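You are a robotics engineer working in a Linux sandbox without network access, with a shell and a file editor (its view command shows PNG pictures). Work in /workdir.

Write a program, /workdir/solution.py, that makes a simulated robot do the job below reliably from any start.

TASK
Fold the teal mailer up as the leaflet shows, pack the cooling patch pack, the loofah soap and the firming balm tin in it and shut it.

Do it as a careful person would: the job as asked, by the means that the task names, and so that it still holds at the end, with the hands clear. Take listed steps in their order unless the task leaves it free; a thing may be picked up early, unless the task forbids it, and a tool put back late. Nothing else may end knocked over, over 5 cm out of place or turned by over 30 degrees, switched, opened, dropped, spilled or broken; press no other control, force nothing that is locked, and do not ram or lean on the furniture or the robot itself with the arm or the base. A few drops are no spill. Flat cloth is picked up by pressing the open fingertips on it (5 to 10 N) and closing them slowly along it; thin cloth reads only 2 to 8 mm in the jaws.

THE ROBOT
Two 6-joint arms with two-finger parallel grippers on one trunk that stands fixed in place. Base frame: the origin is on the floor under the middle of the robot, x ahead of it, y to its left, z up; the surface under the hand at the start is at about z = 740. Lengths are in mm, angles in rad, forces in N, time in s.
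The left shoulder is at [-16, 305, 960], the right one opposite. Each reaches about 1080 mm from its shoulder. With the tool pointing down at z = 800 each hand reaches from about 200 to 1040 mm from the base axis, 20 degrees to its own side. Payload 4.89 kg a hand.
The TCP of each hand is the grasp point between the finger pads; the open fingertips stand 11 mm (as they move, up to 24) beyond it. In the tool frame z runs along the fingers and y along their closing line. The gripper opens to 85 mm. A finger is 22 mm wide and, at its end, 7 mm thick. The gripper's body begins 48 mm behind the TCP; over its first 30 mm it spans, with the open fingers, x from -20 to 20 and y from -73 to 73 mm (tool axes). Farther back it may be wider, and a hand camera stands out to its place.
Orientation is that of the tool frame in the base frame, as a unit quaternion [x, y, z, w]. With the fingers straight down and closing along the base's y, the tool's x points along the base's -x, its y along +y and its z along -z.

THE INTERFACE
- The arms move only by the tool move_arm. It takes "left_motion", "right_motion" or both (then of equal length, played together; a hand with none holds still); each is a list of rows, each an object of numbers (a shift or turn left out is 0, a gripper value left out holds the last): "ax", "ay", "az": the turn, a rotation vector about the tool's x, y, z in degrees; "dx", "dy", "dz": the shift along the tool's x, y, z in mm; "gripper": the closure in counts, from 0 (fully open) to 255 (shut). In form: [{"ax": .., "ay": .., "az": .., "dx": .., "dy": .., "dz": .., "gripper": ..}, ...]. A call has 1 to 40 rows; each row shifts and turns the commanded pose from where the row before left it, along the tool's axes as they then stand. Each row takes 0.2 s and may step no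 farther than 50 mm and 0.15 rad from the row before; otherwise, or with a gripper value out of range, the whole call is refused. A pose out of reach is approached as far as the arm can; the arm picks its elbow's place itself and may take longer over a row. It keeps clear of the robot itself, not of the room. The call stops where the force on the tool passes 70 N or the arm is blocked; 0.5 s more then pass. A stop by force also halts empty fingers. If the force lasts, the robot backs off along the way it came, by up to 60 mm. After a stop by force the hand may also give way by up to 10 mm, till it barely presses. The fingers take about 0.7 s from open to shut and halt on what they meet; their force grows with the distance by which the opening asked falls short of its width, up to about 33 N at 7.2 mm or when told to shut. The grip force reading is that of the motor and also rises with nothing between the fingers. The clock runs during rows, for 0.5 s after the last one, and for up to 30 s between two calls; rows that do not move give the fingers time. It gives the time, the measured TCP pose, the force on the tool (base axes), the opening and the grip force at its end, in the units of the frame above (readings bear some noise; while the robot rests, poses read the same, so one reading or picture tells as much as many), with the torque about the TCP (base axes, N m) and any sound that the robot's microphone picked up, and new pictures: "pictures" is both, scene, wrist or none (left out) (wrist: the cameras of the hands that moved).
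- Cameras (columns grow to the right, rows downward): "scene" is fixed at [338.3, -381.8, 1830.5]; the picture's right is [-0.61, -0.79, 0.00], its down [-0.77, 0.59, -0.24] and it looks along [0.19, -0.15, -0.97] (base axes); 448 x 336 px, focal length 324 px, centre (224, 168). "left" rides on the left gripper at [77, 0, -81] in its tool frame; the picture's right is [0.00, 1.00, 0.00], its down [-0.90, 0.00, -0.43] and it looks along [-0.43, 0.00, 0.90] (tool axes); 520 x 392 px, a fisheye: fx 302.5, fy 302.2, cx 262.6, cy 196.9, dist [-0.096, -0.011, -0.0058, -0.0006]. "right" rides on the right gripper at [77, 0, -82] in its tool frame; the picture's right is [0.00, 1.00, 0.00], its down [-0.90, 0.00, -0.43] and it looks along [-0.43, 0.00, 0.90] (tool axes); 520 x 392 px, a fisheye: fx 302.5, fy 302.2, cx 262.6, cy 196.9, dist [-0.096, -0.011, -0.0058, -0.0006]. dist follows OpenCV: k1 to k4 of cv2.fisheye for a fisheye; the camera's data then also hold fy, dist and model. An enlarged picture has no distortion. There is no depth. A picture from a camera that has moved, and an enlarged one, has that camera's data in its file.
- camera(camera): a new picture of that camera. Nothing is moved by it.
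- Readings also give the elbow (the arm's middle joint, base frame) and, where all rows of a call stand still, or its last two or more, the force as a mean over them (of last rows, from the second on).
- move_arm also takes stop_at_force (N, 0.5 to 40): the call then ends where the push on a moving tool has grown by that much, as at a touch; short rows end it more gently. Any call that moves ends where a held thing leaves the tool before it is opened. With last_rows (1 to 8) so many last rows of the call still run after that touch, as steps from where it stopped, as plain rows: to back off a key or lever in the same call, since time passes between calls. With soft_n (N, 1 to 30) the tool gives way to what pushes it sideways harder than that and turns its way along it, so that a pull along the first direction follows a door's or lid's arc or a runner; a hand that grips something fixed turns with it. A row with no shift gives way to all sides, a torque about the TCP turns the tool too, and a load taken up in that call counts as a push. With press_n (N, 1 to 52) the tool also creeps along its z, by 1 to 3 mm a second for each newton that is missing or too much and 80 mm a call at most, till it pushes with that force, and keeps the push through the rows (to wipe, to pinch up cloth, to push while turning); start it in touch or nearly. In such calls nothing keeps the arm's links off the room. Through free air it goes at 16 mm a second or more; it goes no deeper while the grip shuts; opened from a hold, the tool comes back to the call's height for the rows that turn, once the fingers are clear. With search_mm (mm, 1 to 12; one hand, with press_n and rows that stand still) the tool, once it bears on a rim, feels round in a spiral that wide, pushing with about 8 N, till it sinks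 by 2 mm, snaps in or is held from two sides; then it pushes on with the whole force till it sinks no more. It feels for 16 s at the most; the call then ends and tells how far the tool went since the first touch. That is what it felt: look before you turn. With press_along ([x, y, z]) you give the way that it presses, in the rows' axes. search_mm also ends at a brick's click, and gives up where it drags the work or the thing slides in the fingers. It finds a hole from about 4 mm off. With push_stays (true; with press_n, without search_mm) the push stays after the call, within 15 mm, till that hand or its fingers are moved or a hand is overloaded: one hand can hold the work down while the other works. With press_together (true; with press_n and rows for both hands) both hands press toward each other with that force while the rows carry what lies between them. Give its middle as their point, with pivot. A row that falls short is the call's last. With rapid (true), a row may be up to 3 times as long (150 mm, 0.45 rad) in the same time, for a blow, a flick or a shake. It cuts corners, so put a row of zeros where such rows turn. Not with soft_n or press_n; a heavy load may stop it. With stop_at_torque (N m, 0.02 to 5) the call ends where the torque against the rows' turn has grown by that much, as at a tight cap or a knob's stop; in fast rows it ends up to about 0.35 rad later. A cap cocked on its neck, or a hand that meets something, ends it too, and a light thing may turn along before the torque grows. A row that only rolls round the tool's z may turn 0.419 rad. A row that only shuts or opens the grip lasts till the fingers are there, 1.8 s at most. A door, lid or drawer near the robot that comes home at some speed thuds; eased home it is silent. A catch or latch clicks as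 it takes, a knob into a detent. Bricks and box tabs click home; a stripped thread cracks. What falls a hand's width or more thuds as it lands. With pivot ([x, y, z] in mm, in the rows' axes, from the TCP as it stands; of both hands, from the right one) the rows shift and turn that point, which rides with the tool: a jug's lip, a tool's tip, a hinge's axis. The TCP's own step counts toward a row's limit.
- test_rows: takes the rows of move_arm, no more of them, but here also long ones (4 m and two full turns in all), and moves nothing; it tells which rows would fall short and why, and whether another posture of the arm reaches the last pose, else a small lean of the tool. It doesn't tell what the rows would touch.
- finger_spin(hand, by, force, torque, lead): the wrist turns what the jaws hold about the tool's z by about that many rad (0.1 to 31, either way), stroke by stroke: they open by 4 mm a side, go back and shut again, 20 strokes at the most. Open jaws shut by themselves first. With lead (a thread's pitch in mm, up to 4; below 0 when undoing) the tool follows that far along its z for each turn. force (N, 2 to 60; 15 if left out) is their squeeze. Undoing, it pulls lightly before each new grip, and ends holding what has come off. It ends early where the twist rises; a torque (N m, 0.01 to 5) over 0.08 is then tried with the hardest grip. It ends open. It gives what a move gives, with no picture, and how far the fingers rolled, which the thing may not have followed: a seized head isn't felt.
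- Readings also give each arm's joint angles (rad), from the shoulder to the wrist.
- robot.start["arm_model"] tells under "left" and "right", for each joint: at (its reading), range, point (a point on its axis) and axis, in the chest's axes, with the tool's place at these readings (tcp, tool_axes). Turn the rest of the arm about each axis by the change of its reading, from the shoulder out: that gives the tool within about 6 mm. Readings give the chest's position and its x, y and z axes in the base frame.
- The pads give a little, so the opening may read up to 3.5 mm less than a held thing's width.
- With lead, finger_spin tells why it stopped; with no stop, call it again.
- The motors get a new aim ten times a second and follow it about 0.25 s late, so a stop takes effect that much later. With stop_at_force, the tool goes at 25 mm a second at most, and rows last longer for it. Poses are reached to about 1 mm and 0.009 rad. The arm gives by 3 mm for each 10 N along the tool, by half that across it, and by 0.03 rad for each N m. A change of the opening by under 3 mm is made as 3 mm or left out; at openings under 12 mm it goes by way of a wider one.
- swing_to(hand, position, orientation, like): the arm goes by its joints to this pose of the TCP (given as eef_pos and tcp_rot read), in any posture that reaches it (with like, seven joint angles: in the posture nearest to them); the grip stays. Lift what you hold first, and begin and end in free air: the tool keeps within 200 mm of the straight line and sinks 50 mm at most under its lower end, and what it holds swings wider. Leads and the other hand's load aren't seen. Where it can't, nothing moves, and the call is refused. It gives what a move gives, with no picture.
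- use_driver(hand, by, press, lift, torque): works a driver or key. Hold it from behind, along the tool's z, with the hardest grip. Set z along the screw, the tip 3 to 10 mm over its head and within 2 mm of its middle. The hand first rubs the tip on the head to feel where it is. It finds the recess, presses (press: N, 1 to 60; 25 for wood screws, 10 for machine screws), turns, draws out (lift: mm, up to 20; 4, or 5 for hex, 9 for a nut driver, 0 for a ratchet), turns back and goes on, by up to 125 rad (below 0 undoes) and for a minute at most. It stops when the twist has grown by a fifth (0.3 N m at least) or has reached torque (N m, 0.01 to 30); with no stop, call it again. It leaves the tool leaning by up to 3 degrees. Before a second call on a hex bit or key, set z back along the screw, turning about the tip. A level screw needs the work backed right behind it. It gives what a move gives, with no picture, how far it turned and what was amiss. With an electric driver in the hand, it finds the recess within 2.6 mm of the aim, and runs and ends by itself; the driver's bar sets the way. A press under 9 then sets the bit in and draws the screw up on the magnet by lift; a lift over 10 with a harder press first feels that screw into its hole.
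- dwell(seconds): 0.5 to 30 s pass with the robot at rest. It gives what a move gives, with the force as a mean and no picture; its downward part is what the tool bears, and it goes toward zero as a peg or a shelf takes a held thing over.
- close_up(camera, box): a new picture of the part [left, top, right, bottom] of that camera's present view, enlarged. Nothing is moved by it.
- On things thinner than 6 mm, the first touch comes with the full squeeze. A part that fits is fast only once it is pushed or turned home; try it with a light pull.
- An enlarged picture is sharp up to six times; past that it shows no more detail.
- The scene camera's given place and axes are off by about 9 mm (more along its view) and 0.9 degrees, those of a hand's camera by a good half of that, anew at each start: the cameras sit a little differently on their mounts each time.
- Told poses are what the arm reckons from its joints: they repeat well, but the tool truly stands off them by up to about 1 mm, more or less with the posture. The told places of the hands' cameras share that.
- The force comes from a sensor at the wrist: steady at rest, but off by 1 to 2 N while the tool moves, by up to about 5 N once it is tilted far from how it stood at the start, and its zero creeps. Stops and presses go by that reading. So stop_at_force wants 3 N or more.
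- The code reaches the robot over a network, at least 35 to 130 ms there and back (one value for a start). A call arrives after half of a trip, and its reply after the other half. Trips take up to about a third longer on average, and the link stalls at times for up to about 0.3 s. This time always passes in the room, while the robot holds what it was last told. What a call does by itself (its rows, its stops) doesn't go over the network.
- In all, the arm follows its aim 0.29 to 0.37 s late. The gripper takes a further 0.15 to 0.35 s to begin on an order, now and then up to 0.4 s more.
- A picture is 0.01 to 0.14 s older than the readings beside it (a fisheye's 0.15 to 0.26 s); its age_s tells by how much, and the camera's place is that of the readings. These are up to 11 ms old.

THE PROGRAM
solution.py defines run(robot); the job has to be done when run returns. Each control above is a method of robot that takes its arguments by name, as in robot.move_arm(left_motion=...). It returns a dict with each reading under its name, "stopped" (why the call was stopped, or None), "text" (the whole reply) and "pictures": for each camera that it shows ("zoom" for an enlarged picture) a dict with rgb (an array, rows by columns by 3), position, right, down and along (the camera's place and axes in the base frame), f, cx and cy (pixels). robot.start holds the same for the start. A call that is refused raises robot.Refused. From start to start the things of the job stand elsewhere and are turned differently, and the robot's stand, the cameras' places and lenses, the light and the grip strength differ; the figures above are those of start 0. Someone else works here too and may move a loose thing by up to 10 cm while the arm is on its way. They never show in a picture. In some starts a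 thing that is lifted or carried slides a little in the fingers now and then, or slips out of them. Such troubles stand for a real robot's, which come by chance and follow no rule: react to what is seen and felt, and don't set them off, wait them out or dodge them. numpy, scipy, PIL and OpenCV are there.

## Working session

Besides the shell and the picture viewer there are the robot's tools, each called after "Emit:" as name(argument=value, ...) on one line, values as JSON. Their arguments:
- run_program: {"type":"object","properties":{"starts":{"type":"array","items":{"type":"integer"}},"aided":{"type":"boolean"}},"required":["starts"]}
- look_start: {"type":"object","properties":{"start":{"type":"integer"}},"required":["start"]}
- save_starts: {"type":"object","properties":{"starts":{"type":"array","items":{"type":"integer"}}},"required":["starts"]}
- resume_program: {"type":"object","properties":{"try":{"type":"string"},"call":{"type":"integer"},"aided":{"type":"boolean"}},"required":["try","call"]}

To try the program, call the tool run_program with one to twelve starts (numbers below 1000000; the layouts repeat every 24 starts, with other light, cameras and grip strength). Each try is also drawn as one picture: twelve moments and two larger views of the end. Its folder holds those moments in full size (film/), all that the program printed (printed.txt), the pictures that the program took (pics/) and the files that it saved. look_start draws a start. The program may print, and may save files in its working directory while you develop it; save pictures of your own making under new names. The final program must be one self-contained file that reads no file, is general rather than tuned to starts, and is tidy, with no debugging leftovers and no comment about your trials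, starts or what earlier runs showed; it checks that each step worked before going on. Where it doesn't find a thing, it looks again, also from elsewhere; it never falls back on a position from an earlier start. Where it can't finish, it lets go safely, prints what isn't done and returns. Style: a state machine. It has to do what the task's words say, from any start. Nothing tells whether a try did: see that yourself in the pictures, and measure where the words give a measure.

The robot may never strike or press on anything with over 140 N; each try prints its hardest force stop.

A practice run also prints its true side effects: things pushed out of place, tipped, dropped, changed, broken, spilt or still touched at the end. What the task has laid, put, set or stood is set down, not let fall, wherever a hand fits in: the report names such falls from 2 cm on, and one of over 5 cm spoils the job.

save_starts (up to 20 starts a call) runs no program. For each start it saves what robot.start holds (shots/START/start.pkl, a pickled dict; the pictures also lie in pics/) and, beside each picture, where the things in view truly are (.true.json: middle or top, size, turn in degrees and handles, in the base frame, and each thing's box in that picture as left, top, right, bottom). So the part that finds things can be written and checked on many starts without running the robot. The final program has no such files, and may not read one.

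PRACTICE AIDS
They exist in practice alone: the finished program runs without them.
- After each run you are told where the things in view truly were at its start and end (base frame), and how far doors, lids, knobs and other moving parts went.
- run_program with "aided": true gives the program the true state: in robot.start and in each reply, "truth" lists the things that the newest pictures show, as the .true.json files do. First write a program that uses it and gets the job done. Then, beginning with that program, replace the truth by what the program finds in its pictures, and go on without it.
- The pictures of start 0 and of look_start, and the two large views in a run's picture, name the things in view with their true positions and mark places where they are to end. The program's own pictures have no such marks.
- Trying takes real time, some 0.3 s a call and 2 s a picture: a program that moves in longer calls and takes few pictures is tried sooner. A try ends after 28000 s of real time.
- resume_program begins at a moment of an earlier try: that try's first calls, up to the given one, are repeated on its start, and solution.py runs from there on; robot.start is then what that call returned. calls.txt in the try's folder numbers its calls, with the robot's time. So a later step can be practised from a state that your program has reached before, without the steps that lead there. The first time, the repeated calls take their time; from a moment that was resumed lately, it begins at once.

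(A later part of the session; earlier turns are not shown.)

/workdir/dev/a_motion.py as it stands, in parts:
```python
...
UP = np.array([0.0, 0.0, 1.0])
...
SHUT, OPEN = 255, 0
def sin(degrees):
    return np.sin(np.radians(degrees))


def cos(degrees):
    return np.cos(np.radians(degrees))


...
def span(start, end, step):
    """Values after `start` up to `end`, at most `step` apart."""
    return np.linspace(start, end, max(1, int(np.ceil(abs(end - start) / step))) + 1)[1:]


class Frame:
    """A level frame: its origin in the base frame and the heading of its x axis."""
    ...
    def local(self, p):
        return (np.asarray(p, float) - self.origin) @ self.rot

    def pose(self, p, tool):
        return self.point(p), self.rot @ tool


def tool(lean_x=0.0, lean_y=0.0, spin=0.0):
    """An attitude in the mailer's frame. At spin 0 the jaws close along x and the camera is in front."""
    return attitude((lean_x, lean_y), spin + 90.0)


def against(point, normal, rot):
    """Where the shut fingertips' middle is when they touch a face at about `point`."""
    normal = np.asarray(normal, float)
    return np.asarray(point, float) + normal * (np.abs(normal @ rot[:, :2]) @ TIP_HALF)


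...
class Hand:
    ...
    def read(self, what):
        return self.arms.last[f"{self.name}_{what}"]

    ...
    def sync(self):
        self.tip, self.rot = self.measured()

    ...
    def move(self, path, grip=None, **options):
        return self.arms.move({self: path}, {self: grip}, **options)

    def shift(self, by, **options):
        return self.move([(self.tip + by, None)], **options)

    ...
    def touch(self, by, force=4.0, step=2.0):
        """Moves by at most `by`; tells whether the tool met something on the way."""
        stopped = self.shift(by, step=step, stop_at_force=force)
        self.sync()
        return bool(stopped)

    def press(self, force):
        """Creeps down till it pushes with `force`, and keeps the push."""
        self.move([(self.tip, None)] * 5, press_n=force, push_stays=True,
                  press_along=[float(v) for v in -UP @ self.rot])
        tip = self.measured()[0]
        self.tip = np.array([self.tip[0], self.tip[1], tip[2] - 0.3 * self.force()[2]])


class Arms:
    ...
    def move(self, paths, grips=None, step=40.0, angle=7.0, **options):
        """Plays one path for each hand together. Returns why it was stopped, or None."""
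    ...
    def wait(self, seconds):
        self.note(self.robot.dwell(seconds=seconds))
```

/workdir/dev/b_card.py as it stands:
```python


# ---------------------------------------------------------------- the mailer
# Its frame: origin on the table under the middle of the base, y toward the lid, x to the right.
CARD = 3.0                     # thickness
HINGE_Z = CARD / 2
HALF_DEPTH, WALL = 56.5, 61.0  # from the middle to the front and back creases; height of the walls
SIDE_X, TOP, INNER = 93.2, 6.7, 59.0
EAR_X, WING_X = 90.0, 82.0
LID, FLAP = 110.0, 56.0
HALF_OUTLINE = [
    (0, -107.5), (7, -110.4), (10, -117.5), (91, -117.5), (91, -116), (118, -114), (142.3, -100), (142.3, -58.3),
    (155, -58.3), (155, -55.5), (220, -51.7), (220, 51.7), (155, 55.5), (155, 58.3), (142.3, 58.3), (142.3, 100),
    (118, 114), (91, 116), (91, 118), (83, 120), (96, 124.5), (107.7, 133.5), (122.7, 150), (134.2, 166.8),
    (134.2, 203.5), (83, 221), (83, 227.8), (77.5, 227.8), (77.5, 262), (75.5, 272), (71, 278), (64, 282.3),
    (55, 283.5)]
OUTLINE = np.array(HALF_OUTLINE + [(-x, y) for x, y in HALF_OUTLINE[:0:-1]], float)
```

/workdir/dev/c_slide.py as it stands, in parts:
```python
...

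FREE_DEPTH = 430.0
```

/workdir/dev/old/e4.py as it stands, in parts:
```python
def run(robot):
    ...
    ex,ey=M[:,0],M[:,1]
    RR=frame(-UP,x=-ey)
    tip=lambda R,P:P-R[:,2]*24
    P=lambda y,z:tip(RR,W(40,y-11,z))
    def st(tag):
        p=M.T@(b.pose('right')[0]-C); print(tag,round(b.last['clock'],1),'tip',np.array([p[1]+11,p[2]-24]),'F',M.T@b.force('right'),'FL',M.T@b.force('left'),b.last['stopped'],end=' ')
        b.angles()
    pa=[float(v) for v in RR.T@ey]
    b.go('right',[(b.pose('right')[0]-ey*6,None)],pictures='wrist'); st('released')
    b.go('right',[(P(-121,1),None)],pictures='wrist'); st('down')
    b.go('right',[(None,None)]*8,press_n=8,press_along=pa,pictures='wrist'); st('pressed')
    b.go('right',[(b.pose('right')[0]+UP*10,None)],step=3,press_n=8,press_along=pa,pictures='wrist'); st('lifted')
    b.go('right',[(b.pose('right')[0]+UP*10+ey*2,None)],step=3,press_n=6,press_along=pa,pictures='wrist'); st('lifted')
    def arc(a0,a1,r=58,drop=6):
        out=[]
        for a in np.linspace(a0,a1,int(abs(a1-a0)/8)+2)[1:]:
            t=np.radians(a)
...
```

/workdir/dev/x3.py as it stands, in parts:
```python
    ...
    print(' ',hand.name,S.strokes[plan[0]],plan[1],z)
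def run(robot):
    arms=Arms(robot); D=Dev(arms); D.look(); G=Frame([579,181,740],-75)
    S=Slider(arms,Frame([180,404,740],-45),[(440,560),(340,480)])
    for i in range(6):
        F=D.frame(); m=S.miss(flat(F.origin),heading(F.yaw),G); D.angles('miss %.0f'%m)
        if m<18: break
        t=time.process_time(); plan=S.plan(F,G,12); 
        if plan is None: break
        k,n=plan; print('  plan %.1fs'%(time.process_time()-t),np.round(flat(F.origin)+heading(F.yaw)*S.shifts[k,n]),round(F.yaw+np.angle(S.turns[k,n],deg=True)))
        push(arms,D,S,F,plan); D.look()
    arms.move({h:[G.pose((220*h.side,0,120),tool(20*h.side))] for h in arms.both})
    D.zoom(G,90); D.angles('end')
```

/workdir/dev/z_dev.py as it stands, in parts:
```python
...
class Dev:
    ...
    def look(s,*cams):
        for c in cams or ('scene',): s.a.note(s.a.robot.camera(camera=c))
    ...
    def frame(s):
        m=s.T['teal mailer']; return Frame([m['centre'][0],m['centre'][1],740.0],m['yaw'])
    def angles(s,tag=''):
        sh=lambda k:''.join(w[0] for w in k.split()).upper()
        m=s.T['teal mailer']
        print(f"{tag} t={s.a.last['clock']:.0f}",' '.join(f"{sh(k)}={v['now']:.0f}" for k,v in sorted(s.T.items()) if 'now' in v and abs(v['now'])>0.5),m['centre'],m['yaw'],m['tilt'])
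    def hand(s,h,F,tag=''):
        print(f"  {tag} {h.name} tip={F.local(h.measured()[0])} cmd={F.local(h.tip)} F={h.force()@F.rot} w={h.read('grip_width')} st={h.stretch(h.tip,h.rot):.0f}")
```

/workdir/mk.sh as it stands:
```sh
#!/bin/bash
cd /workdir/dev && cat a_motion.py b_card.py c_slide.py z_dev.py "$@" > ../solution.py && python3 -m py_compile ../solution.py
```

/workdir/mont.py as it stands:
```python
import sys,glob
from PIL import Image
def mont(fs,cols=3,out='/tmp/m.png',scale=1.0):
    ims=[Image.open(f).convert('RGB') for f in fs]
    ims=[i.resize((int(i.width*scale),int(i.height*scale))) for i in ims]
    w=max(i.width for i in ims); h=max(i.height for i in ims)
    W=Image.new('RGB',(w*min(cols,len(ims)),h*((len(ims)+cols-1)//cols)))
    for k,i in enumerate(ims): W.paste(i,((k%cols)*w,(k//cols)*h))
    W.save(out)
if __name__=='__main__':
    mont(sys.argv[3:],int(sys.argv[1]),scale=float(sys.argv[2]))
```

Emit:
resume_program(try="runs/019_start9", call=43, aided=true)

```text
start 9: the program ran to its end; ended at 168 s after 35 calls; force stops 1, the hardest at 70 N; side effects: none; picture: runs/020_start9/film.png
truly, at the start (base frame, mm): teal mailer middle [734.0, 91.0, 741.0], turned -19.0 degrees; cooling patch pack middle [563.0, 356.0, 749.0], turned 53.0 degrees; teal mailer inside top [735.0, 94.0, 743.0], turned -19.0 degrees; loofah soap middle [419.0, 309.0, 750.0], turned -97.0 degrees; firming balm tin middle [1046.0, -174.0, 749.0], turned 58.0 degrees; wiring chart middle [768.0, 598.0, 873.0], turned 135.0 degrees; teal mailer front wall middle [705.0, 9.0, 741.0], turned to 0.0 degrees (shut 90.0, open 0.0); teal mailer left front ear middle [597.0, 48.0, 741.0], turned to -0.0 degrees (shut 90.0, open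 0.0); teal mailer left lid wing middle [693.0, 289.0, 741.0], turned to 0.0 degrees (shut 90.0, open 0.0); teal mailer right front ear middle [814.0, -28.0, 741.0], turned to -0.0 degrees (shut 90.0, open 0.0); teal mailer tuck flap middle [818.0, 331.0, 741.0], turned to -0.0 degrees (shut 90.0, open 0.0); teal mailer left outer wall middle [617.0, 132.0, 741.0], turned to -0.0 degrees (shut 90.0, open 0.0); teal mailer left wall top middle [585.0, 143.0, 741.0], turned to 0.0 degrees (shut 90.0, open 0.0); teal mailer left back ear middle [654.0, 210.0, 741.0], turned to 0.0 degrees (shut 90.0, open 0.0); teal mailer lid middle [791.0, 253.0, 741.0], turned to -0.0 degrees (shut 90.0, open 0.0); teal mailer right outer wall middle [851.0, 50.0, 741.0], turned to -0.0 degrees (shut 90.0, open 0.0)
truly, at the end (base frame, mm): teal mailer middle [576.0, 180.0, 742.0], turned -70.0 degrees; cooling patch pack middle [440.0, 559.0, 749.0], turned 53.0 degrees; teal mailer inside top [580.0, 182.0, 743.0], turned -70.0 degrees; loofah soap middle [340.0, 479.0, 750.0], turned -97.0 degrees; firming balm tin middle [1046.0, -174.0, 749.0], turned 58.0 degrees; teal mailer right wall top middle [629.0, 31.0, 742.0], turned to 0.6 degrees (shut 90.0, open 0.0); teal mailer right outer wall middle [617.0, 63.0, 742.0], turned to -0.0 degrees (shut 90.0, open 0.0); teal mailer right inner wall middle [640.0, 0.0, 742.0], turned to 0.0 degrees (shut 90.0, open 0.0); teal mailer right front ear middle [534.0, 43.0, 744.0], turned to 0.1 degrees (shut 90.0, open 0.0); teal mailer right back ear middle [695.0, 101.0, 743.0], turned to 0.3 degrees (shut 90.0, open 0.0); teal mailer front wall middle [494.0, 151.0, 744.0], turned to 4.2 degrees (shut 90.0, open 0.0); teal mailer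 back wall middle [658.0, 209.0, 743.0], turned to 2.4 degrees (shut 90.0, open 0.0); teal mailer right lid wing middle [773.0, 140.0, 751.0], turned to -0.0 degrees (shut 90.0, open 0.0); teal mailer lid middle [738.0, 238.0, 751.0], turned to 4.8 degrees (shut 90.0, open 0.0); teal mailer left front ear middle [457.0, 260.0, 744.0], turned to 0.0 degrees (shut 90.0, open 0.0); teal mailer left outer wall middle [534.0, 297.0, 742.0], turned to 0.0 degrees (shut 90.0, open 0.0)
truly, parts that move: teal mailer front wall turns from 90 (shut) to 0 (open) degrees: 0 at the start, 0 to 4.2 on the way, 4.2 at the end; teal mailer left front ear turns from 90 (shut) to 0 (open) degrees: -0 at the start, -0 to -0 on the way, 0 at the end; teal mailer left lid wing turns from 90 (shut) to 0 (open) degrees: 0 at the start, 0 to 0.1 on the way, -0 at the end; teal mailer right front ear turns from 90 (shut) to 0 (open) degrees: -0 at the start, -0 to 0.2 on the way, 0.1 at the end; teal mailer tuck flap turns from 90 (shut) to 0 (open) degrees: -0 at the start, -0 to 5.9 on the way, 0.6 at the end; teal mailer left outer wall turns from 90 (shut) to 0 (open) degrees: -0 at the start, -0 to -0 on the way, 0 at the end; teal mailer left wall top turns from 90 (shut) to 0 (open) degrees: 0 at the start, 0 to 0.2 on the way, 0.1 at the end; teal mailer left back ear turns from 90 (shut) to 0 (open) degrees: 0 at the start, 0 to 0.1 on the way, 0.1 at the end
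.2] cmd=[  32.5 -128.3   -6.2] F=[ 0.3 -1.7  0.1] w=0.0 st=550
  bit right tip=[  33.2 -125.8   -6.4] cmd=[  32.5 -128.3   -6.2] F=[  3.2 -12.    2.1] w=0.0 st=550
   STOP stopped in row 5 (left hand): the force on the tool passed its limit at 70 N (the readings are from after the stop); the commanded pose is now the measured one
  50 right tip=[  33.1 -123.1    8.2] cmd=[  33.1 -123.1    8.2] F=[ 0.1 -0.3  0.2] w=0.0 st=559
 t=103 FW=4 [576.0, 181.0, 741.0] -71.0 0
  90 right tip=[ 32.2 -72.8  46. ] cmd=[ 32.2 -72.8  46. ] F=[ 0.2 -0.6 -0.2] w=0.0 st=606
  134 right tip=[ 40.2 -33.1  40.6] cmd=[ 40.  -32.8  41.2] F=[-0.1 -0.4 -0.2] w=0.0 st=605
 t=108 FW=4 [576.0, 181.0, 741.0] -71.0 0
rest t=119 FW=4 [576.0, 181.0, 741.0] -71.0 0
  hold right tip=[127.8 -12.3   8.6] cmd=[127.7 -12.6  -3.5] F=[ -0.8 -11.4  40.5] w=0.0 st=563
   STOP stopped in row 5 (left hand): the force on the tool changed by as much as was asked; the commanded pose now lies on the row's line, as far along as the tool got
   STOP stopped in row 5 (left hand): the force on the tool changed by as much as was asked; the commanded pose now lies on the row's line, as far along as the tool got
  edge left tip=[ 30.6 298.3   0.3] cmd=[ 30.6 298.3   0.3] F=[ 0.1 -0.3  0.2] w=0.0 st=716
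  bit left tip=[ 30.1 298.2   1. ] cmd=[ 30.6 298.3   0.3] F=[-0.   6.4  0.1] w=0.0 st=716
  12 left tip=[ 30.  292.5  48.2] cmd=[ 30.6 292.4  47.3] F=[-0.3  7.7  1.3] w=0.0 st=715
 t=139 BW=6 FW=4 L=8 RWT=1 TF=3 [576.0, 181.0, 742.0] -70.0 0
  30 left tip=[ 30.4 263.8 113.4] cmd=[ 30.6 265.8 112.6] F=[-0.2  3.5  0.7] w=0.0 st=704
 t=141 BW=14 FW=4 L=21 RWT=1 TF=6 [576.0, 181.0, 742.0] -70.0 0
  55 left tip=[ 30.6 196.8 184.7] cmd=[ 30.6 200.1 184.2] F=[ 0.1 -0.   0.3] w=0.0 st=670
 t=144 BW=2 FW=4 L=5 RWT=1 TF=1 [576.0, 181.0, 742.0] -70.0 0
  90 left tip=[ 29.9  65.6 201.4] cmd=[ 29.9  65.6 201.4] F=[ 0.5 -0.3  0.2] w=0.0 st=576
 t=147 BW=2 FW=4 L=5 RWT=1 TF=1 [576.0, 181.0, 742.0] -70.0 0
  125 left tip=[ 28.9 -49.7 171.3] cmd=[ 30.  -49.6 171.4] F=[ 0.1 -0.3  0.2] w=0.0 st=488
 t=149 BW=2 FW=4 L=5 RWT=1 TF=1 [576.0, 181.0, 742.0] -70.0 0
  140 left tip=[ 28.7 -91.1 136.3] cmd=[ 30.  -91.2 136.6] F=[ 0.3 -0.4  0.7] w=0.0 st=449
 t=151 BW=2 FW=4 L=5 RWT=1 TF=1 [576.0, 181.0, 742.0] -70.0 0
  146 left tip=[  29.1 -104.9  119.3] cmd=[  30.  -105.   119.7] F=[ 0.2 -0.5  0.6] w=0.0 st=434
 t=152 BW=2 FW=4 L=5 RWT=1 TF=1 [576.0, 181.0, 742.0] -70.0 0
rest t=168 BW=2 FW=4 L=5 RWT=1 TF=1 [576.0, 180.0, 742.0] -70.0 0
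```

```bash
cd /workdir && head -12 runs/020_start9/printed.txt | cut -c1-200; cat runs/020_start9/calls.txt | sed -n 44,60p; ls runs/020_start9/pics runs/020_start9/film; python3 mont.py 3 1.0 $(ls runs/020_start9/pics/*.png | sed -n 4,9p)
```

```text
  hold left tip=[-15.1  23.9   3.3] cmd=[-14.8  23.4  -9.4] F=[-3.4 -9.8 42.4] w=0.0 st=423
   STOP stopped in row 8 (right hand): the force on the tool changed by as much as was asked; the commanded pose now lies on the row's line, as far along as the tool got
  edge right tip=[  32.5 -128.3   -6.2] cmd=[  32.5 -128.3   -6.2] F=[ 0.3 -1.7  0.1] w=0.0 st=550
  bit right tip=[  33.2 -125.8   -6.4] cmd=[  32.5 -128.3   -6.2] F=[  3.2 -12.    2.1] w=0.0 st=550
   STOP stopped in row 5 (left hand): the force on the tool passed its limit at 70 N (the readings are from after the stop); the commanded pose is now the measured one
  50 right tip=[  33.1 -123.1    8.2] cmd=[  33.1 -123.1    8.2] F=[ 0.1 -0.3  0.2] w=0.0 st=559
 t=103 FW=4 [576.0, 181.0, 741.0] -71.0 0
  90 right tip=[ 32.2 -72.8  46. ] cmd=[ 32.2 -72.8  46. ] F=[ 0.2 -0.6 -0.2] w=0.0 st=606
  134 right tip=[ 40.2 -33.1  40.6] cmd=[ 40.  -32.8  41.2] F=[-0.1 -0.4 -0.2] w=0.0 st=605
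 t=108 FW=4 [576.0, 181.0, 741.0] -71.0 0
rest t=119 FW=4 [576.0, 181.0, 741.0] -71.0 0
  hold right tip=[127.8 -12.3   8.6] cmd=[127.7 -12.6  -3.5] F=[ -0.8 -11.4  40.5] w=0.0 st=563
44 89.9 s move_arm
45 91.6 s move_arm
46 94.8 s move_arm
47 96.7 s move_arm
48 97.6 s move_arm
49 99.8 s move_arm
50 101.3 s move_arm
51 102.8 s move_arm
52 106.0 s move_arm
53 107.9 s move_arm
54 115.5 s dwell
55 118.6 s move_arm
56 119.9 s move_arm
57 121.0 s move_arm
58 122.9 s move_arm
59 126.8 s move_arm
60 128.5 s move_arm
runs/020_start9/film:
00_45s.png
01_56s.png
02_71s.png
03_79s.png
04_92s.png
05_103s.png
06_123s.png
07_139s.png
08_149s.png
09_151s.png
10_165s.png
11_168s.png

runs/020_start9/pics:
059_zoom.json
059_zoom.png
069_right.json
069_right.png
072_right.json
072_right.png
075_right.json
075_right.png
088_left.json
088_left.png
090_left.json
090_left.png
091_left.json
091_left.png
092_left.json
092_left.png
094_left.json
094_left.png
094_scene.json
094_scene.png
095_left.json
095_left.png
095_scene.json
095_scene.png
096_left.json
096_left.png
096_scene.json
096_scene.png
102_scene.json
102_scene.png
103_zoom.json
103_zoom.png
```

View /tmp/m.png

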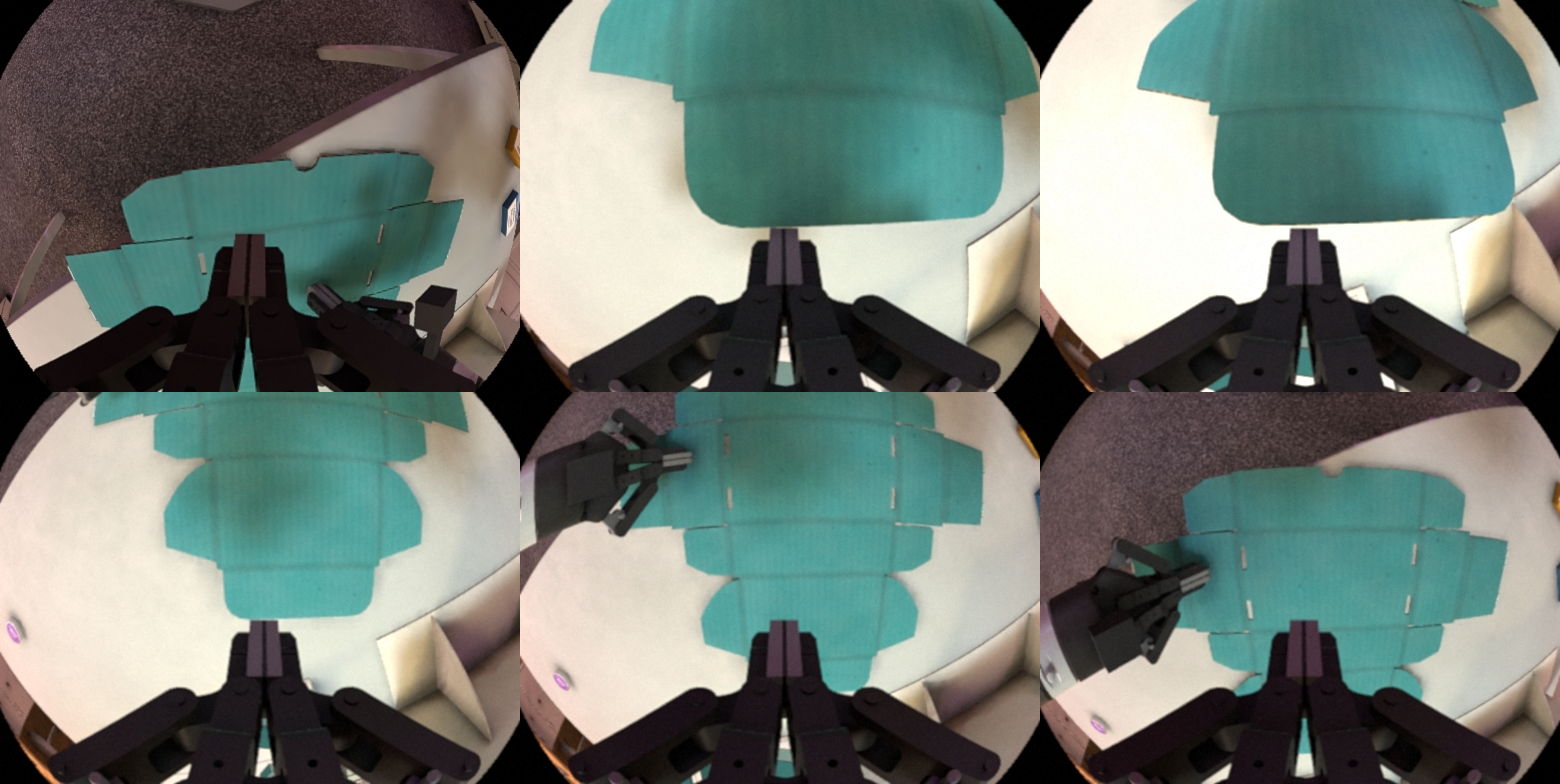

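```bash
cd /workdir && python3 mont.py 2 1.2 runs/020_start9/film/05_103s.png runs/020_start9/pics/069_right.png runs/020_start9/film/04_92s.png runs/020_start9/film/07_139s.png
```

```text
(no output)
```

View /tmp/m.png

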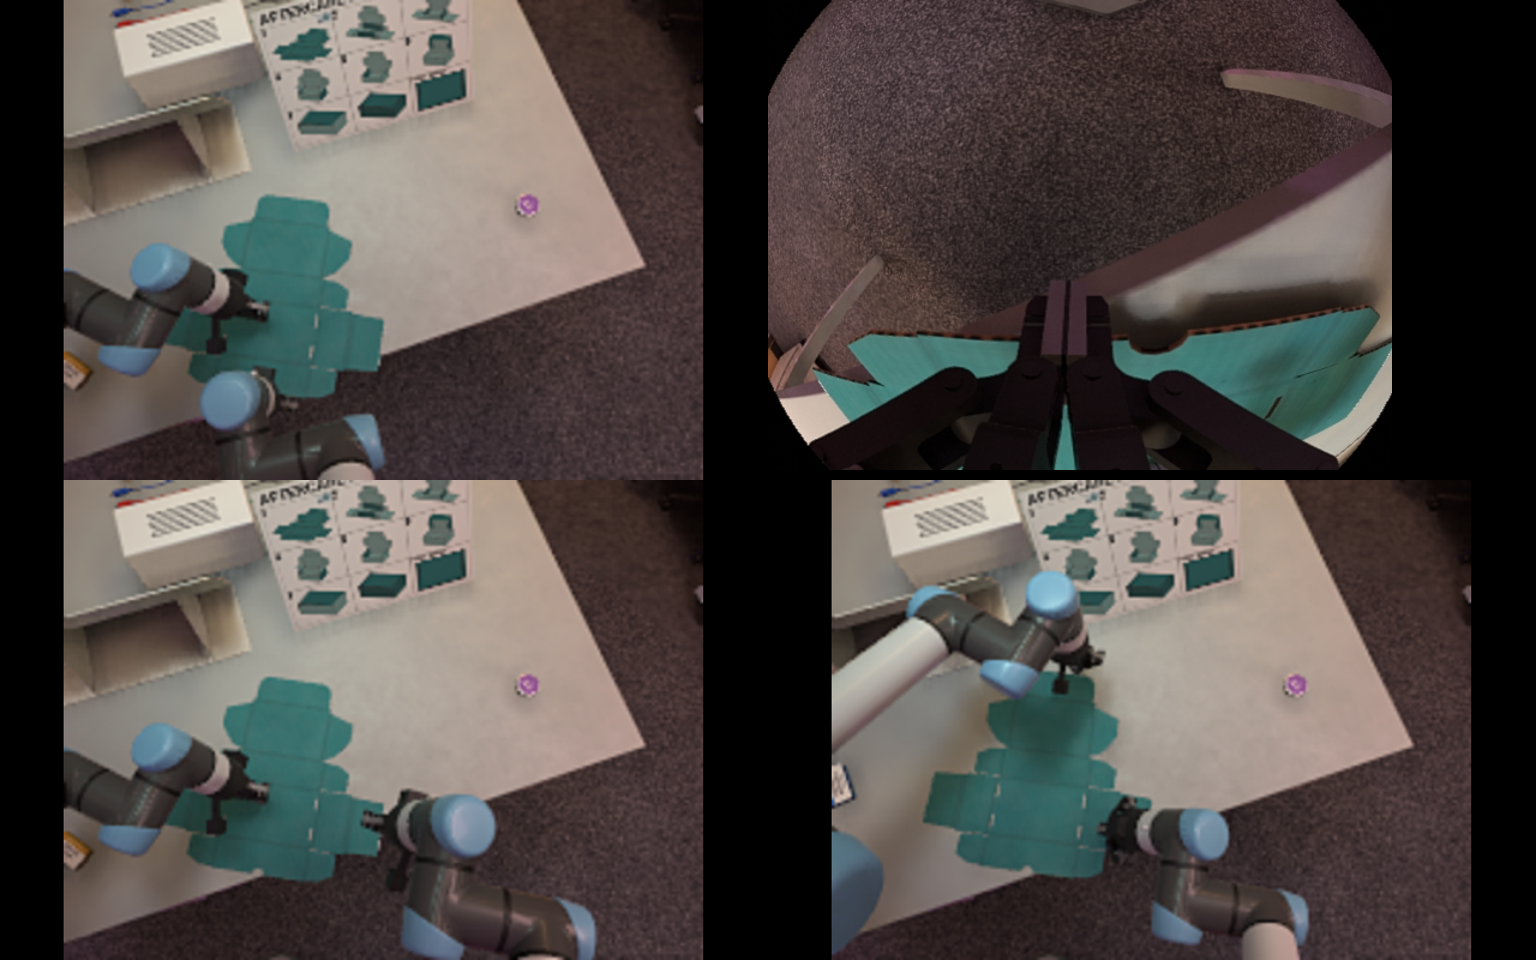

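```bash
cd /workdir
cd dev && sed -i 's/G=Frame(\[579,181,740\],-75)/G=Frame([590,210,740],-45)/; s/Frame(\[180,404,740\],-45)/Frame([193,417,740],-45)/; s/^def run(robot):/def place(robot):/; s/    D.zoom(G,90); D.angles(.end.)/    D.look(); D.angles("end"); return arms,D/' x3.py && sed -i 's/FREE_DEPTH = 430.0/FREE_DEPTH = 440.0/' c_slide.py && cat > y1.py <<'E'
def hold(D,hand,F,x,y,rot,force=40,z=CARD):
    p=against((x,y,z),UP,rot)
    hand.move([F.pose(p+UP*70,rot),F.pose(p+UP*6,rot)],grip=SHUT); hand.sync()
    hand.press(force); D.hand(hand,F,'hold')
def let_go(hand,F):
    hand.move([(hand.tip+UP*25,None)],step=12); hand.sync(); hand.shift(UP*70); hand.sync()
def bite(D,hand,F,edge,inward,rot,preload):
    inward=np.array(inward,float)
    p=against(np.array(edge,float)-inward*8,-inward,rot)
    hand.move([F.pose(p+UP*70,rot),F.pose(p+UP*6,rot)],grip=SHUT)
    hand.touch(-UP*12,4); hand.shift(UP*0.4)
    hand.touch(F.rot@inward*16,3,step=1.5); D.hand(hand,F,'edge')
    hand.move([(hand.tip,None)]*4,press_n=preload,press_along=[float(v) for v in F.rot@inward@hand.rot]); D.hand(hand,F,'bit')
def front(arms,D,F):
    H,W=arms.left,arms.right
    hold(D,H,F,-45,-25,tool(-25,0),40)
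    R=tool(); x=35
    bite(D,W,F,(x,-HALF_DEPTH-WALL,0),(0,1,0),R,15)
    p=F.local(W.tip)
    for a0,a1 in((0,15),(15,30),(30,55)):
        W.move([F.pose(p+WALL*np.array([0,1-cos(a),sin(a)]),R) for a in span(a0,a1,3)],step=8,pictures='wrist'); D.hand(W,F,a1); D.hand(H,F); D.angles()
    W.move([F.pose(p+[0,10,45],R),F.pose(p+[0,-4,25],R),F.pose(p+[0,-4,4],R)],step=8,pictures='wrist'); W.sync(); D.angles('released')
    H.move([(H.tip+UP*22,None)],step=12); H.sync()
    rot=tool(-22,0); H.move([F.pose((-35,15,14),rot)]); H.sync(); H.press(30)
    def at(a,r=45):
        if a<90: return np.array([x,-HALF_DEPTH-WALL*cos(a)-HINGE_Z*sin(a)-11,max(3,WALL*sin(a)-15)])
        n=np.array([0,-sin(a),-cos(a)]); return against(np.array([x,-HALF_DEPTH-r*cos(a),HINGE_Z+r*sin(a)])+n*HINGE_Z,n,R)
    W.move([F.pose(at(a),R) for a in span(15,90,7.5)],step=8,pictures='wrist'); D.hand(W,F,'90'); D.angles()
    R=tool(12,0); x=45
    W.move([F.pose(at(a),R) for a in span(90,134,9)],step=8,pictures='wrist'); D.hand(W,F,'134'); D.angles()
    arms.wait(7)
    W.move([F.pose(at(a),R) for a in span(134,95,13)]+[F.pose((x,-100,50),R),F.pose((x+30,-110,110),R)],step=12,pictures='wrist'); W.sync(); D.angles('rest')
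    let_go(H,F)
E
cat > x5.py <<'E'
def run(robot):
    arms,D=place(robot); front(arms,D,D.frame()); D.look(); D.angles()
E
cd .. && ./mk.sh x3.py y1.py x5.py
```

```text
(no output)
```

Emit:
resume_program(try="runs/017_start9", call=19, aided=true)

```text
start 9: the program ran to its end; ended at 122 s after 39 calls; force stops 0; side effects: none; picture: runs/021_start9/film.png
truly, at the start (base frame, mm): teal mailer middle [734.0, 91.0, 741.0], turned -19.0 degrees; cooling patch pack middle [563.0, 356.0, 749.0], turned 53.0 degrees; teal mailer inside top [735.0, 94.0, 743.0], turned -19.0 degrees; loofah soap middle [419.0, 309.0, 750.0], turned -97.0 degrees; firming balm tin middle [1046.0, -174.0, 749.0], turned 58.0 degrees; wiring chart middle [768.0, 598.0, 873.0], turned 135.0 degrees; teal mailer front wall middle [705.0, 9.0, 741.0], turned to 0.0 degrees (shut 90.0, open 0.0); teal mailer left front ear middle [597.0, 48.0, 741.0], turned to -0.0 degrees (shut 90.0, open 0.0); teal mailer left lid wing middle [693.0, 289.0, 741.0], turned to 0.0 degrees (shut 90.0, open 0.0); teal mailer right front ear middle [814.0, -28.0, 741.0], turned to -0.0 degrees (shut 90.0, open 0.0); teal mailer tuck flap middle [818.0, 331.0, 741.0], turned to -0.0 degrees (shut 90.0, open 0.0); teal mailer left outer wall middle [617.0, 132.0, 741.0], turned to -0.0 degrees (shut 90.0, open 0.0); teal mailer left wall top middle [585.0, 143.0, 741.0], turned to 0.0 degrees (shut 90.0, open 0.0); teal mailer left back ear middle [654.0, 210.0, 741.0], turned to 0.0 degrees (shut 90.0, open 0.0); teal mailer lid middle [791.0, 253.0, 741.0], turned to -0.0 degrees (shut 90.0, open 0.0); teal mailer right outer wall middle [851.0, 50.0, 741.0], turned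 to -0.0 degrees (shut 90.0, open 0.0)
truly, at the end (base frame, mm): teal mailer middle [593.0, 213.0, 741.0], turned -47.0 degrees; cooling patch pack middle [440.0, 559.0, 749.0], turned 53.0 degrees; teal mailer inside top [596.0, 216.0, 743.0], turned -47.0 degrees; loofah soap middle [340.0, 479.0, 750.0], turned -97.0 degrees; firming balm tin middle [1046.0, -174.0, 749.0], turned 58.0 degrees; teal mailer left outer wall middle [508.0, 304.0, 742.0], turned to 0.0 degrees (shut 90.0, open 0.0); teal mailer back wall middle [656.0, 273.0, 741.0], turned to -0.0 degrees (shut 90.0, open 0.0); teal mailer right front ear middle [609.0, 71.0, 742.0], turned to 0.0 degrees (shut 90.0, open 0.0); teal mailer left back ear middle [577.0, 356.0, 742.0], turned to 0.0 degrees (shut 90.0, open 0.0); teal mailer front wall middle [529.0, 154.0, 742.0], turned to 0.8 degrees (shut 90.0, open 0.0); teal mailer left wall top middle [485.0, 329.0, 742.0], turned to 0.0 degrees (shut 90.0, open 0.0); teal mailer left front ear middle [452.0, 239.0, 742.0], turned to 0.0 degrees (shut 90.0, open 0.0); teal mailer right outer wall middle [677.0, 123.0, 742.0], turned to 0.0 degrees (shut 90.0, open 0.0); teal mailer left inner wall middle [462.0, 353.0, 742.0], turned to 0.0 degrees (shut 90.0, open 0.0); teal mailer right wall top middle [701.0, 98.0, 742.0], turned to 0.0 degrees (shut 90.0, open 0.0); teal mailer lid middle [719.0, 331.0, 741.0], turned to 0.0 degrees (shut 90.0, open 0.0)
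truly, parts that move: teal mailer front wall turns from 90 (shut) to 0 (open) degrees: 0 at the start, 0 to 0.8 on the way, 0.8 at the end; teal mailer left front ear turns from 90 (shut) to 0 (open) degrees: -0 at the start, -0 to -0 on the way, 0 at the end; teal mailer left lid wing turns from 90 (shut) to 0 (open) degrees: 0 at the start, 0 to 0.1 on the way, 0.1 at the end; teal mailer right front ear turns from 90 (shut) to 0 (open) degrees: -0 at the start, -0 to 0.2 on the way, 0 at the end; teal mailer tuck flap turns from 90 (shut) to 0 (open) degrees: -0 at the start, -0 to -0 on the way, 0 at the end; teal mailer left outer wall turns from 90 (shut) to 0 (open) degrees: -0 at the start, -0 to -0 on the way, 0 at the end; teal mailer left wall top turns from 90 (shut) to 0 (open) degrees: 0 at the start, 0 to 0 on the way, 0 at the end; teal mailer left back ear turns from 90 (shut) to 0 (open) degrees: 0 at the start, 0 to 0 on the way, 0 at the end
ed; the commanded pose now lies on the row's line, as far along as the tool got
  right ((152-69j), 135, 175) 10 740.300431994384
miss 69 t=54  [602.0, 196.0, 742.0] -64.0 0
  plan 0.0s (588+210j) -45
   STOP stopped in row 7 (left hand): the force on the tool changed by as much as was asked; the commanded pose now lies on the row's line, as far along as the tool got
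  left ((88+232j), 215, 185) 10 740.2003839934721
miss 22 t=65  [581.0, 220.0, 742.0] -50.0 0
  plan 0.0s (591+210j) -47
   STOP stopped in row 8 (left hand): the force on the tool changed by as much as was asked; the commanded pose now lies on the row's line, as far along as the tool got
  left ((-152-69j), 45, 5) 2 740.1004799908801
miss 11 t=74  [591.0, 211.0, 742.0] -48.0 0
end t=78  [591.0, 211.0, 742.0] -48.0 0
  hold left tip=[-45.  -25.3   3. ] cmd=[-45.  -25.5  -8. ] F=[-4.5 -4.3 36.7] w=0.0 st=304
   STOP stopped in row 5 (right hand): the force on the tool changed by as much as was asked; the commanded pose now lies on the row's line, as far along as the tool got
   STOP stopped in row 7 (right hand): the force on the tool changed by as much as was asked; the commanded pose now lies on the row's line, as far along as the tool got
  edge right tip=[  36.4 -128.4    0.1] cmd=[  36.4 -128.4    0.1] F=[ 0.1 -1.7  0.1] w=0.0 st=581
  bit right tip=[  36.7 -125.1    0.6] cmd=[  36.4 -128.4    0.1] F=[ 1.3 -9.9  0.1] w=0.0 st=581
  15 right tip=[  35.9 -120.3   15.8] cmd=[  36.4 -126.4   15.9] F=[-0.2 -0.5 -0.5] w=0.0 st=585
   left tip=[-45.1 -23.5   3. ] cmd=[-45.  -25.5  -8. ] F=[-6.4 -1.  39.5] w=0.0 st=304
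 t=93 FW=1 [593.0, 214.0, 741.0] -47.0 0
  30 right tip=[  36.  -114.5   30.7] cmd=[  36.4 -120.3   30.6] F=[-0.1 -0.4 -0.6] w=0.0 st=593
   left tip=[-45.  -23.4   3. ] cmd=[-45.  -25.5  -8. ] F=[-6.  -0.9 38.8] w=0.0 st=304
 t=95 FW=1 [593.0, 214.0, 741.0] -47.0 0
  55 right tip=[ 36.5 -95.8  50.6] cmd=[  36.4 -102.4   50.1] F=[-0.1 -0.4 -0.5] w=0.0 st=614
   left tip=[-45.  -23.5   3. ] cmd=[-45.  -25.5  -8. ] F=[-6.  -1.  38.5] w=0.0 st=304
 t=97 FW=1 [593.0, 214.0, 741.0] -47.0 0
released t=100 FW=1 [593.0, 214.0, 741.0] -47.0 0
  90 right tip=[ 35.  -69.   46.4] cmd=[ 35.  -69.   46.5] F=[-0.  -0.5 -0.4] w=0.0 st=647
 t=107 FW=1 [593.0, 213.0, 741.0] -47.0 0
  134 right tip=[ 44.8 -33.1  41.1] cmd=[ 45.  -32.8  41.2] F=[-0.3 -0.3 -0.1] w=0.0 st=677
 t=109 FW=1 [593.0, 213.0, 741.0] -47.0 0
rest t=120 FW=1 [593.0, 213.0, 741.0] -47.0 0
 t=122 FW=1 [593.0, 213.0, 741.0] -47.0 0
```

```bash
cd /workdir/dev && python3 - <<'E'
s=open('y1.py').read()
s=s.replace("""    hand.move([(hand.tip,None)]*4,press_n=preload,press_along=[float(v) for v in F.rot@inward@hand.rot]); D.hand(hand,F,'bit')
""","")
s=s.replace("""    for a0,a1 in((0,15),(15,30),(30,55)):
        W.move([F.pose(p+WALL*np.array([0,1-cos(a),sin(a)]),R) for a in span(a0,a1,3)],step=8,pictures='wrist'); D.hand(W,F,a1); D.hand(H,F); D.angles()
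""","""    W.move([F.pose(p+[0,d,0],R) for d in (2,4,5)]+[F.pose(p+WALL*np.array([0,1-cos(a),sin(a)])+[0,5+4*min(a/25,1),0],R) for a in span(0,50,4)],step=8,pictures='wrist'); D.hand(W,F,50); D.hand(H,F); D.angles()
""")
s=s.replace("F.pose(p+[0,10,45],R),F.pose(p+[0,-4,25],R),F.pose(p+[0,-4,4],R)","F.pose(p+[0,10,40],R),F.pose(p+[0,0,25],R),F.pose(p+[0,0,4],R)")
s=s.replace("    H.move([(H.tip+UP*22,None)],step=12); H.sync()\n","    H.move([(H.tip+UP*22,None)],step=12); H.sync(); D.look('left'); F=D.frame()\n")
open('y1.py','w').write(s)
E
cat > x5.py <<'E'
def run(robot):
    arms=Arms(robot); D=Dev(arms); front(arms,D,Frame([593,213,740],-47.3)); D.look(); D.angles()
E
cd .. && ./mk.sh y1.py x5.py; tail -1 runs/021_start9/calls.txt
```

```text
58 122.1 s camera
```

Emit:
resume_program(try="runs/021_start9", call=58, aided=true)

```text
start 9: the program ran to its end; ended at 159 s after 19 calls; force stops 0; side effects: none; picture: runs/022_start9/film.png
truly, at the start (base frame, mm): teal mailer middle [734.0, 91.0, 741.0], turned -19.0 degrees; cooling patch pack middle [563.0, 356.0, 749.0], turned 53.0 degrees; teal mailer inside top [735.0, 94.0, 743.0], turned -19.0 degrees; loofah soap middle [419.0, 309.0, 750.0], turned -97.0 degrees; firming balm tin middle [1046.0, -174.0, 749.0], turned 58.0 degrees; wiring chart middle [768.0, 598.0, 873.0], turned 135.0 degrees; teal mailer front wall middle [705.0, 9.0, 741.0], turned to 0.0 degrees (shut 90.0, open 0.0); teal mailer left front ear middle [597.0, 48.0, 741.0], turned to -0.0 degrees (shut 90.0, open 0.0); teal mailer left lid wing middle [693.0, 289.0, 741.0], turned to 0.0 degrees (shut 90.0, open 0.0); teal mailer right front ear middle [814.0, -28.0, 741.0], turned to -0.0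 degrees (shut 90.0, open 0.0); teal mailer tuck flap middle [818.0, 331.0, 741.0], turned to -0.0 degrees (shut 90.0, open 0.0); teal mailer left outer wall middle [617.0, 132.0, 741.0], turned to -0.0 degrees (shut 90.0, open 0.0); teal mailer left wall top middle [585.0, 143.0, 741.0], turned to 0.0 degrees (shut 90.0, open 0.0); teal mailer left back ear middle [654.0, 210.0, 741.0], turned to 0.0 degrees (shut 90.0, open 0.0); teal mailer lid middle [791.0, 253.0, 741.0], turned to -0.0 degrees (shut 90.0, open 0.0); teal mailer right outer wall middle [851.0, 50.0, 741.0], turned to -0.0 degrees (shut 90.0, open 0.0)
truly, at the end (base frame, mm): teal mailer middle [593.0, 213.0, 741.0], turned -47.0 degrees; cooling patch pack middle [440.0, 559.0, 749.0], turned 53.0 degrees; teal mailer inside top [596.0, 216.0, 743.0], turned -47.0 degrees; loofah soap middle [340.0, 479.0, 750.0], turned -97.0 degrees; firming balm tin middle [1046.0, -174.0, 749.0], turned 58.0 degrees; teal mailer left outer wall middle [509.0, 304.0, 742.0], turned to 0.0 degrees (shut 90.0, open 0.0); teal mailer back wall middle [657.0, 273.0, 742.0], turned to 0.0 degrees (shut 90.0, open 0.0); teal mailer right front ear middle [609.0, 71.0, 742.0], turned to 0.0 degrees (shut 90.0, open 0.0); teal mailer left back ear middle [578.0, 356.0, 742.0], turned to 0.0 degrees (shut 90.0, open 0.0); teal mailer front wall middle [530.0, 154.0, 742.0], turned to 0.8 degrees (shut 90.0, open 0.0); teal mailer left wall top middle [486.0, 329.0, 742.0], turned to 0.0 degrees (shut 90.0, open 0.0); teal mailer left front ear middle [452.0, 239.0, 742.0], turned to 0.0 degrees (shut 90.0, open 0.0); teal mailer right outer wall middle [678.0, 123.0, 742.0], turned to 0.0 degrees (shut 90.0, open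 0.0); teal mailer left inner wall middle [463.0, 353.0, 742.0], turned to -0.0 degrees (shut 90.0, open 0.0); teal mailer right wall top middle [701.0, 98.0, 742.0], turned to 0.0 degrees (shut 90.0, open 0.0); teal mailer lid middle [720.0, 331.0, 741.0], turned to -0.0 degrees (shut 90.0, open 0.0)
truly, parts that move: teal mailer front wall turns from 90 (shut) to 0 (open) degrees: 0 at the start, 0 to 0.8 on the way, 0.8 at the end; teal mailer left front ear turns from 90 (shut) to 0 (open) degrees: -0 at the start, -0 to -0 on the way, 0 at the end; teal mailer left lid wing turns from 90 (shut) to 0 (open) degrees: 0 at the start, 0 to 0.1 on the way, 0.1 at the end; teal mailer right front ear turns from 90 (shut) to 0 (open) degrees: -0 at the start, -0 to 0.2 on the way, 0 at the end; teal mailer tuck flap turns from 90 (shut) to 0 (open) degrees: -0 at the start, -0 to -0 on the way, 0 at the end; teal mailer left outer wall turns from 90 (shut) to 0 (open) degrees: -0 at the start, -0 to -0 on the way, 0 at the end; teal mailer left wall top turns from 90 (shut) to 0 (open) degrees: 0 at the start, 0 to 0 on the way, 0 at the end; teal mailer left back ear turns from 90 (shut) to 0 (open) degrees: 0 at the start, 0 to 0 on the way, 0 at the end
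  hold left tip=[-44.9 -25.2   3. ] cmd=[-44.7 -25.2  -8. ] F=[-4.3 -5.  36.7] w=0.0 st=305
   STOP stopped in row 5 (right hand): the force on the tool changed by as much as was asked; the commanded pose now lies on the row's line, as far along as the tool got
   STOP stopped in row 4 (right hand): the force on the tool changed by as much as was asked; the commanded pose now lies on the row's line, as far along as the tool got
  edge right tip=[  34.9 -134.6    0. ] cmd=[  34.9 -134.6    0. ] F=[-0.3  0.1  0.9] w=0.0 st=578
  50 right tip=[  34.8 -104.1   47. ] cmd=[  34.9 -103.8   46.7] F=[ 0.1 -0.4 -0.2] w=0.0 st=615
   left tip=[-44.8 -24.9   2.9] cmd=[-44.7 -25.2  -8. ] F=[-4.7 -5.3 39.4] w=0.0 st=305
 t=135 FW=1 [593.0, 213.0, 741.0] -47.0 0
released t=137 FW=1 [593.0, 213.0, 741.0] -47.0 0
  90 right tip=[ 35.4 -69.2  46.4] cmd=[ 35.  -69.   46.5] F=[ 0.1 -0.5 -0.2] w=0.0 st=650
 t=144 FW=1 [593.0, 213.0, 741.0] -47.0 0
  134 right tip=[ 45.2 -33.2  41. ] cmd=[ 45.  -32.8  41.2] F=[-0.2 -0.4  0.1] w=0.0 st=682
 t=146 FW=1 [593.0, 213.0, 741.0] -47.0 0
rest t=157 FW=1 [593.0, 213.0, 741.0] -47.0 0
 t=159 FW=1 [593.0, 213.0, 741.0] -47.0 0
```

```bash
cd /workdir/dev && python3 - <<'E'
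s=open('y1.py').read()
s=s.replace("hand.touch(-UP*12,4); hand.shift(UP*0.4)\n","hand.touch(-UP*12,4); D.hand(hand,F,'table'); hand.shift(UP*0.7); D.hand(hand,F,'up')\n").replace("inward*16,3,step=1.5","inward*16,9,step=2")
open('y1.py','w').write(s)
E
cd .. && ./mk.sh y1.py x5.py
```

```text
(no output)
```

Emit:
resume_program(try="runs/021_start9", call=58, aided=true)

```text
start 9: the program ran to its end; ended at 160 s after 19 calls; force stops 0; side effects: none; picture: runs/023_start9/film.png
truly, at the start (base frame, mm): teal mailer middle [734.0, 91.0, 741.0], turned -19.0 degrees; cooling patch pack middle [563.0, 356.0, 749.0], turned 53.0 degrees; teal mailer inside top [735.0, 94.0, 743.0], turned -19.0 degrees; loofah soap middle [419.0, 309.0, 750.0], turned -97.0 degrees; firming balm tin middle [1046.0, -174.0, 749.0], turned 58.0 degrees; wiring chart middle [768.0, 598.0, 873.0], turned 135.0 degrees; teal mailer front wall middle [705.0, 9.0, 741.0], turned to 0.0 degrees (shut 90.0, open 0.0); teal mailer left front ear middle [597.0, 48.0, 741.0], turned to -0.0 degrees (shut 90.0, open 0.0); teal mailer left lid wing middle [693.0, 289.0, 741.0], turned to 0.0 degrees (shut 90.0, open 0.0); teal mailer right front ear middle [814.0, -28.0, 741.0], turned to -0.0 degrees (shut 90.0, open 0.0); teal mailer tuck flap middle [818.0, 331.0, 741.0], turned to -0.0 degrees (shut 90.0, open 0.0); teal mailer left outer wall middle [617.0, 132.0, 741.0], turned to -0.0 degrees (shut 90.0, open 0.0); teal mailer left wall top middle [585.0, 143.0, 741.0], turned to 0.0 degrees (shut 90.0, open 0.0); teal mailer left back ear middle [654.0, 210.0, 741.0], turned to 0.0 degrees (shut 90.0, open 0.0); teal mailer lid middle [791.0, 253.0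, 741.0], turned to -0.0 degrees (shut 90.0, open 0.0); teal mailer right outer wall middle [851.0, 50.0, 741.0], turned to -0.0 degrees (shut 90.0, open 0.0)
truly, at the end (base frame, mm): teal mailer middle [594.0, 216.0, 742.0], turned -46.0 degrees; cooling patch pack middle [440.0, 559.0, 749.0], turned 53.0 degrees; teal mailer inside top [597.0, 218.0, 743.0], turned -46.0 degrees; loofah soap middle [340.0, 479.0, 750.0], turned -97.0 degrees; firming balm tin middle [1046.0, -174.0, 749.0], turned 58.0 degrees; teal mailer left outer wall middle [507.0, 304.0, 742.0], turned to 0.0 degrees (shut 90.0, open 0.0); teal mailer back wall middle [656.0, 276.0, 741.0], turned to -0.0 degrees (shut 90.0, open 0.0); teal mailer right front ear middle [613.0, 73.0, 742.0], turned to 0.0 degrees (shut 90.0, open 0.0); teal mailer left back ear middle [575.0, 358.0, 742.0], turned to 0.0 degrees (shut 90.0, open 0.0); teal mailer front wall middle [532.0, 155.0, 742.0], turned to 0.8 degrees (shut 90.0, open 0.0); teal mailer left wall top middle [484.0, 328.0, 742.0], turned to 0.0 degrees (shut 90.0, open 0.0); teal mailer left front ear middle [452.0, 238.0, 742.0], turned to 0.0 degrees (shut 90.0, open 0.0); teal mailer right outer wall middle [681.0, 127.0, 742.0], turned to 0.1 degrees (shut 90.0, open 0.0); teal mailer left inner wall middle [460.0, 352.0, 742.0], turned to -0.0 degrees (shut 90.0, open 0.0); teal mailer right wall top middle [704.0, 103.0, 742.0], turned to 0.0 degrees (shut 90.0, open 0.0); teal mailer lid middle [717.0, 336.0, 741.0], turned to -0.0 degrees (shut 90.0, open 0.0)
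truly, parts that move: teal mailer front wall turns from 90 (shut) to 0 (open) degrees: 0 at the start, 0 to 0.8 on the way, 0.8 at the end; teal mailer left front ear turns from 90 (shut) to 0 (open) degrees: -0 at the start, -0 to -0 on the way, 0 at the end; teal mailer left lid wing turns from 90 (shut) to 0 (open) degrees: 0 at the start, 0 to 0.1 on the way, 0.1 at the end; teal mailer right front ear turns from 90 (shut) to 0 (open) degrees: -0 at the start, -0 to -0 on the way, 0 at the end; teal mailer tuck flap turns from 90 (shut) to 0 (open) degrees: -0 at the start, -0 to -0 on the way, -0 at the end; teal mailer left outer wall turns from 90 (shut) to 0 (open) degrees: -0 at the start, -0 to -0 on the way, 0 at the end; teal mailer left wall top turns from 90 (shut) to 0 (open) degrees: 0 at the start, 0 to 0 on the way, 0 at the end; teal mailer left back ear turns from 90 (shut) to 0 (open) degrees: 0 at the start, 0 to 0 on the way, 0 at the end
  hold left tip=[-44.6 -24.8   3. ] cmd=[-44.6 -25.5  -8.1] F=[-4.5 -4.  36.9] w=0.0 st=305
   STOP stopped in row 5 (right hand): the force on the tool changed by as much as was asked; the commanded pose now lies on the row's line, as far along as the tool got
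  table right tip=[  34.6 -136.8   -0.2] cmd=[  34.6 -136.8   -0.2] F=[ 0.2 -1.4  2.2] w=0.0 st=577
  up right tip=[  34.6 -136.9    0.9] cmd=[  34.6 -136.8    0.5] F=[ 0.1 -0.4  0.2] w=0.0 st=577
   STOP stopped in row 8 (right hand): the force on the tool changed by as much as was asked; the commanded pose now lies on the row's line, as far along as the tool got
  edge right tip=[  34.5 -127.2    0. ] cmd=[  34.5 -127.2    0. ] F=[ 0.  -0.1  0. ] w=0.0 st=586
  50 right tip=[ 34.7 -96.9  46.7] cmd=[ 34.5 -96.4  46.7] F=[-0.1 -0.2 -0.4] w=0.0 st=623
   left tip=[-44.9 -23.3   3. ] cmd=[-44.6 -25.5  -8.1] F=[-4.4 -1.1 38.4] w=0.0 st=305
 t=136 FW=1 [594.0, 216.0, 741.0] -46.0 0
released t=138 FW=1 [594.0, 216.0, 741.0] -46.0 0
  90 right tip=[ 35.  -68.9  46.5] cmd=[ 35.  -69.   46.5] F=[-0.1 -0.4 -0.1] w=0.0 st=653
 t=145 FW=1 [594.0, 215.0, 741.0] -46.0 0
  134 right tip=[ 45.2 -33.   41.1] cmd=[ 45.  -32.8  41.2] F=[-0.3 -0.3  0.5] w=0.0 st=686
 t=147 FW=1 [594.0, 215.0, 741.0] -46.0 0
rest t=158 FW=1 [594.0, 215.0, 741.0] -46.0 0
 t=160 FW=1 [594.0, 216.0, 742.0] -46.0 0
```

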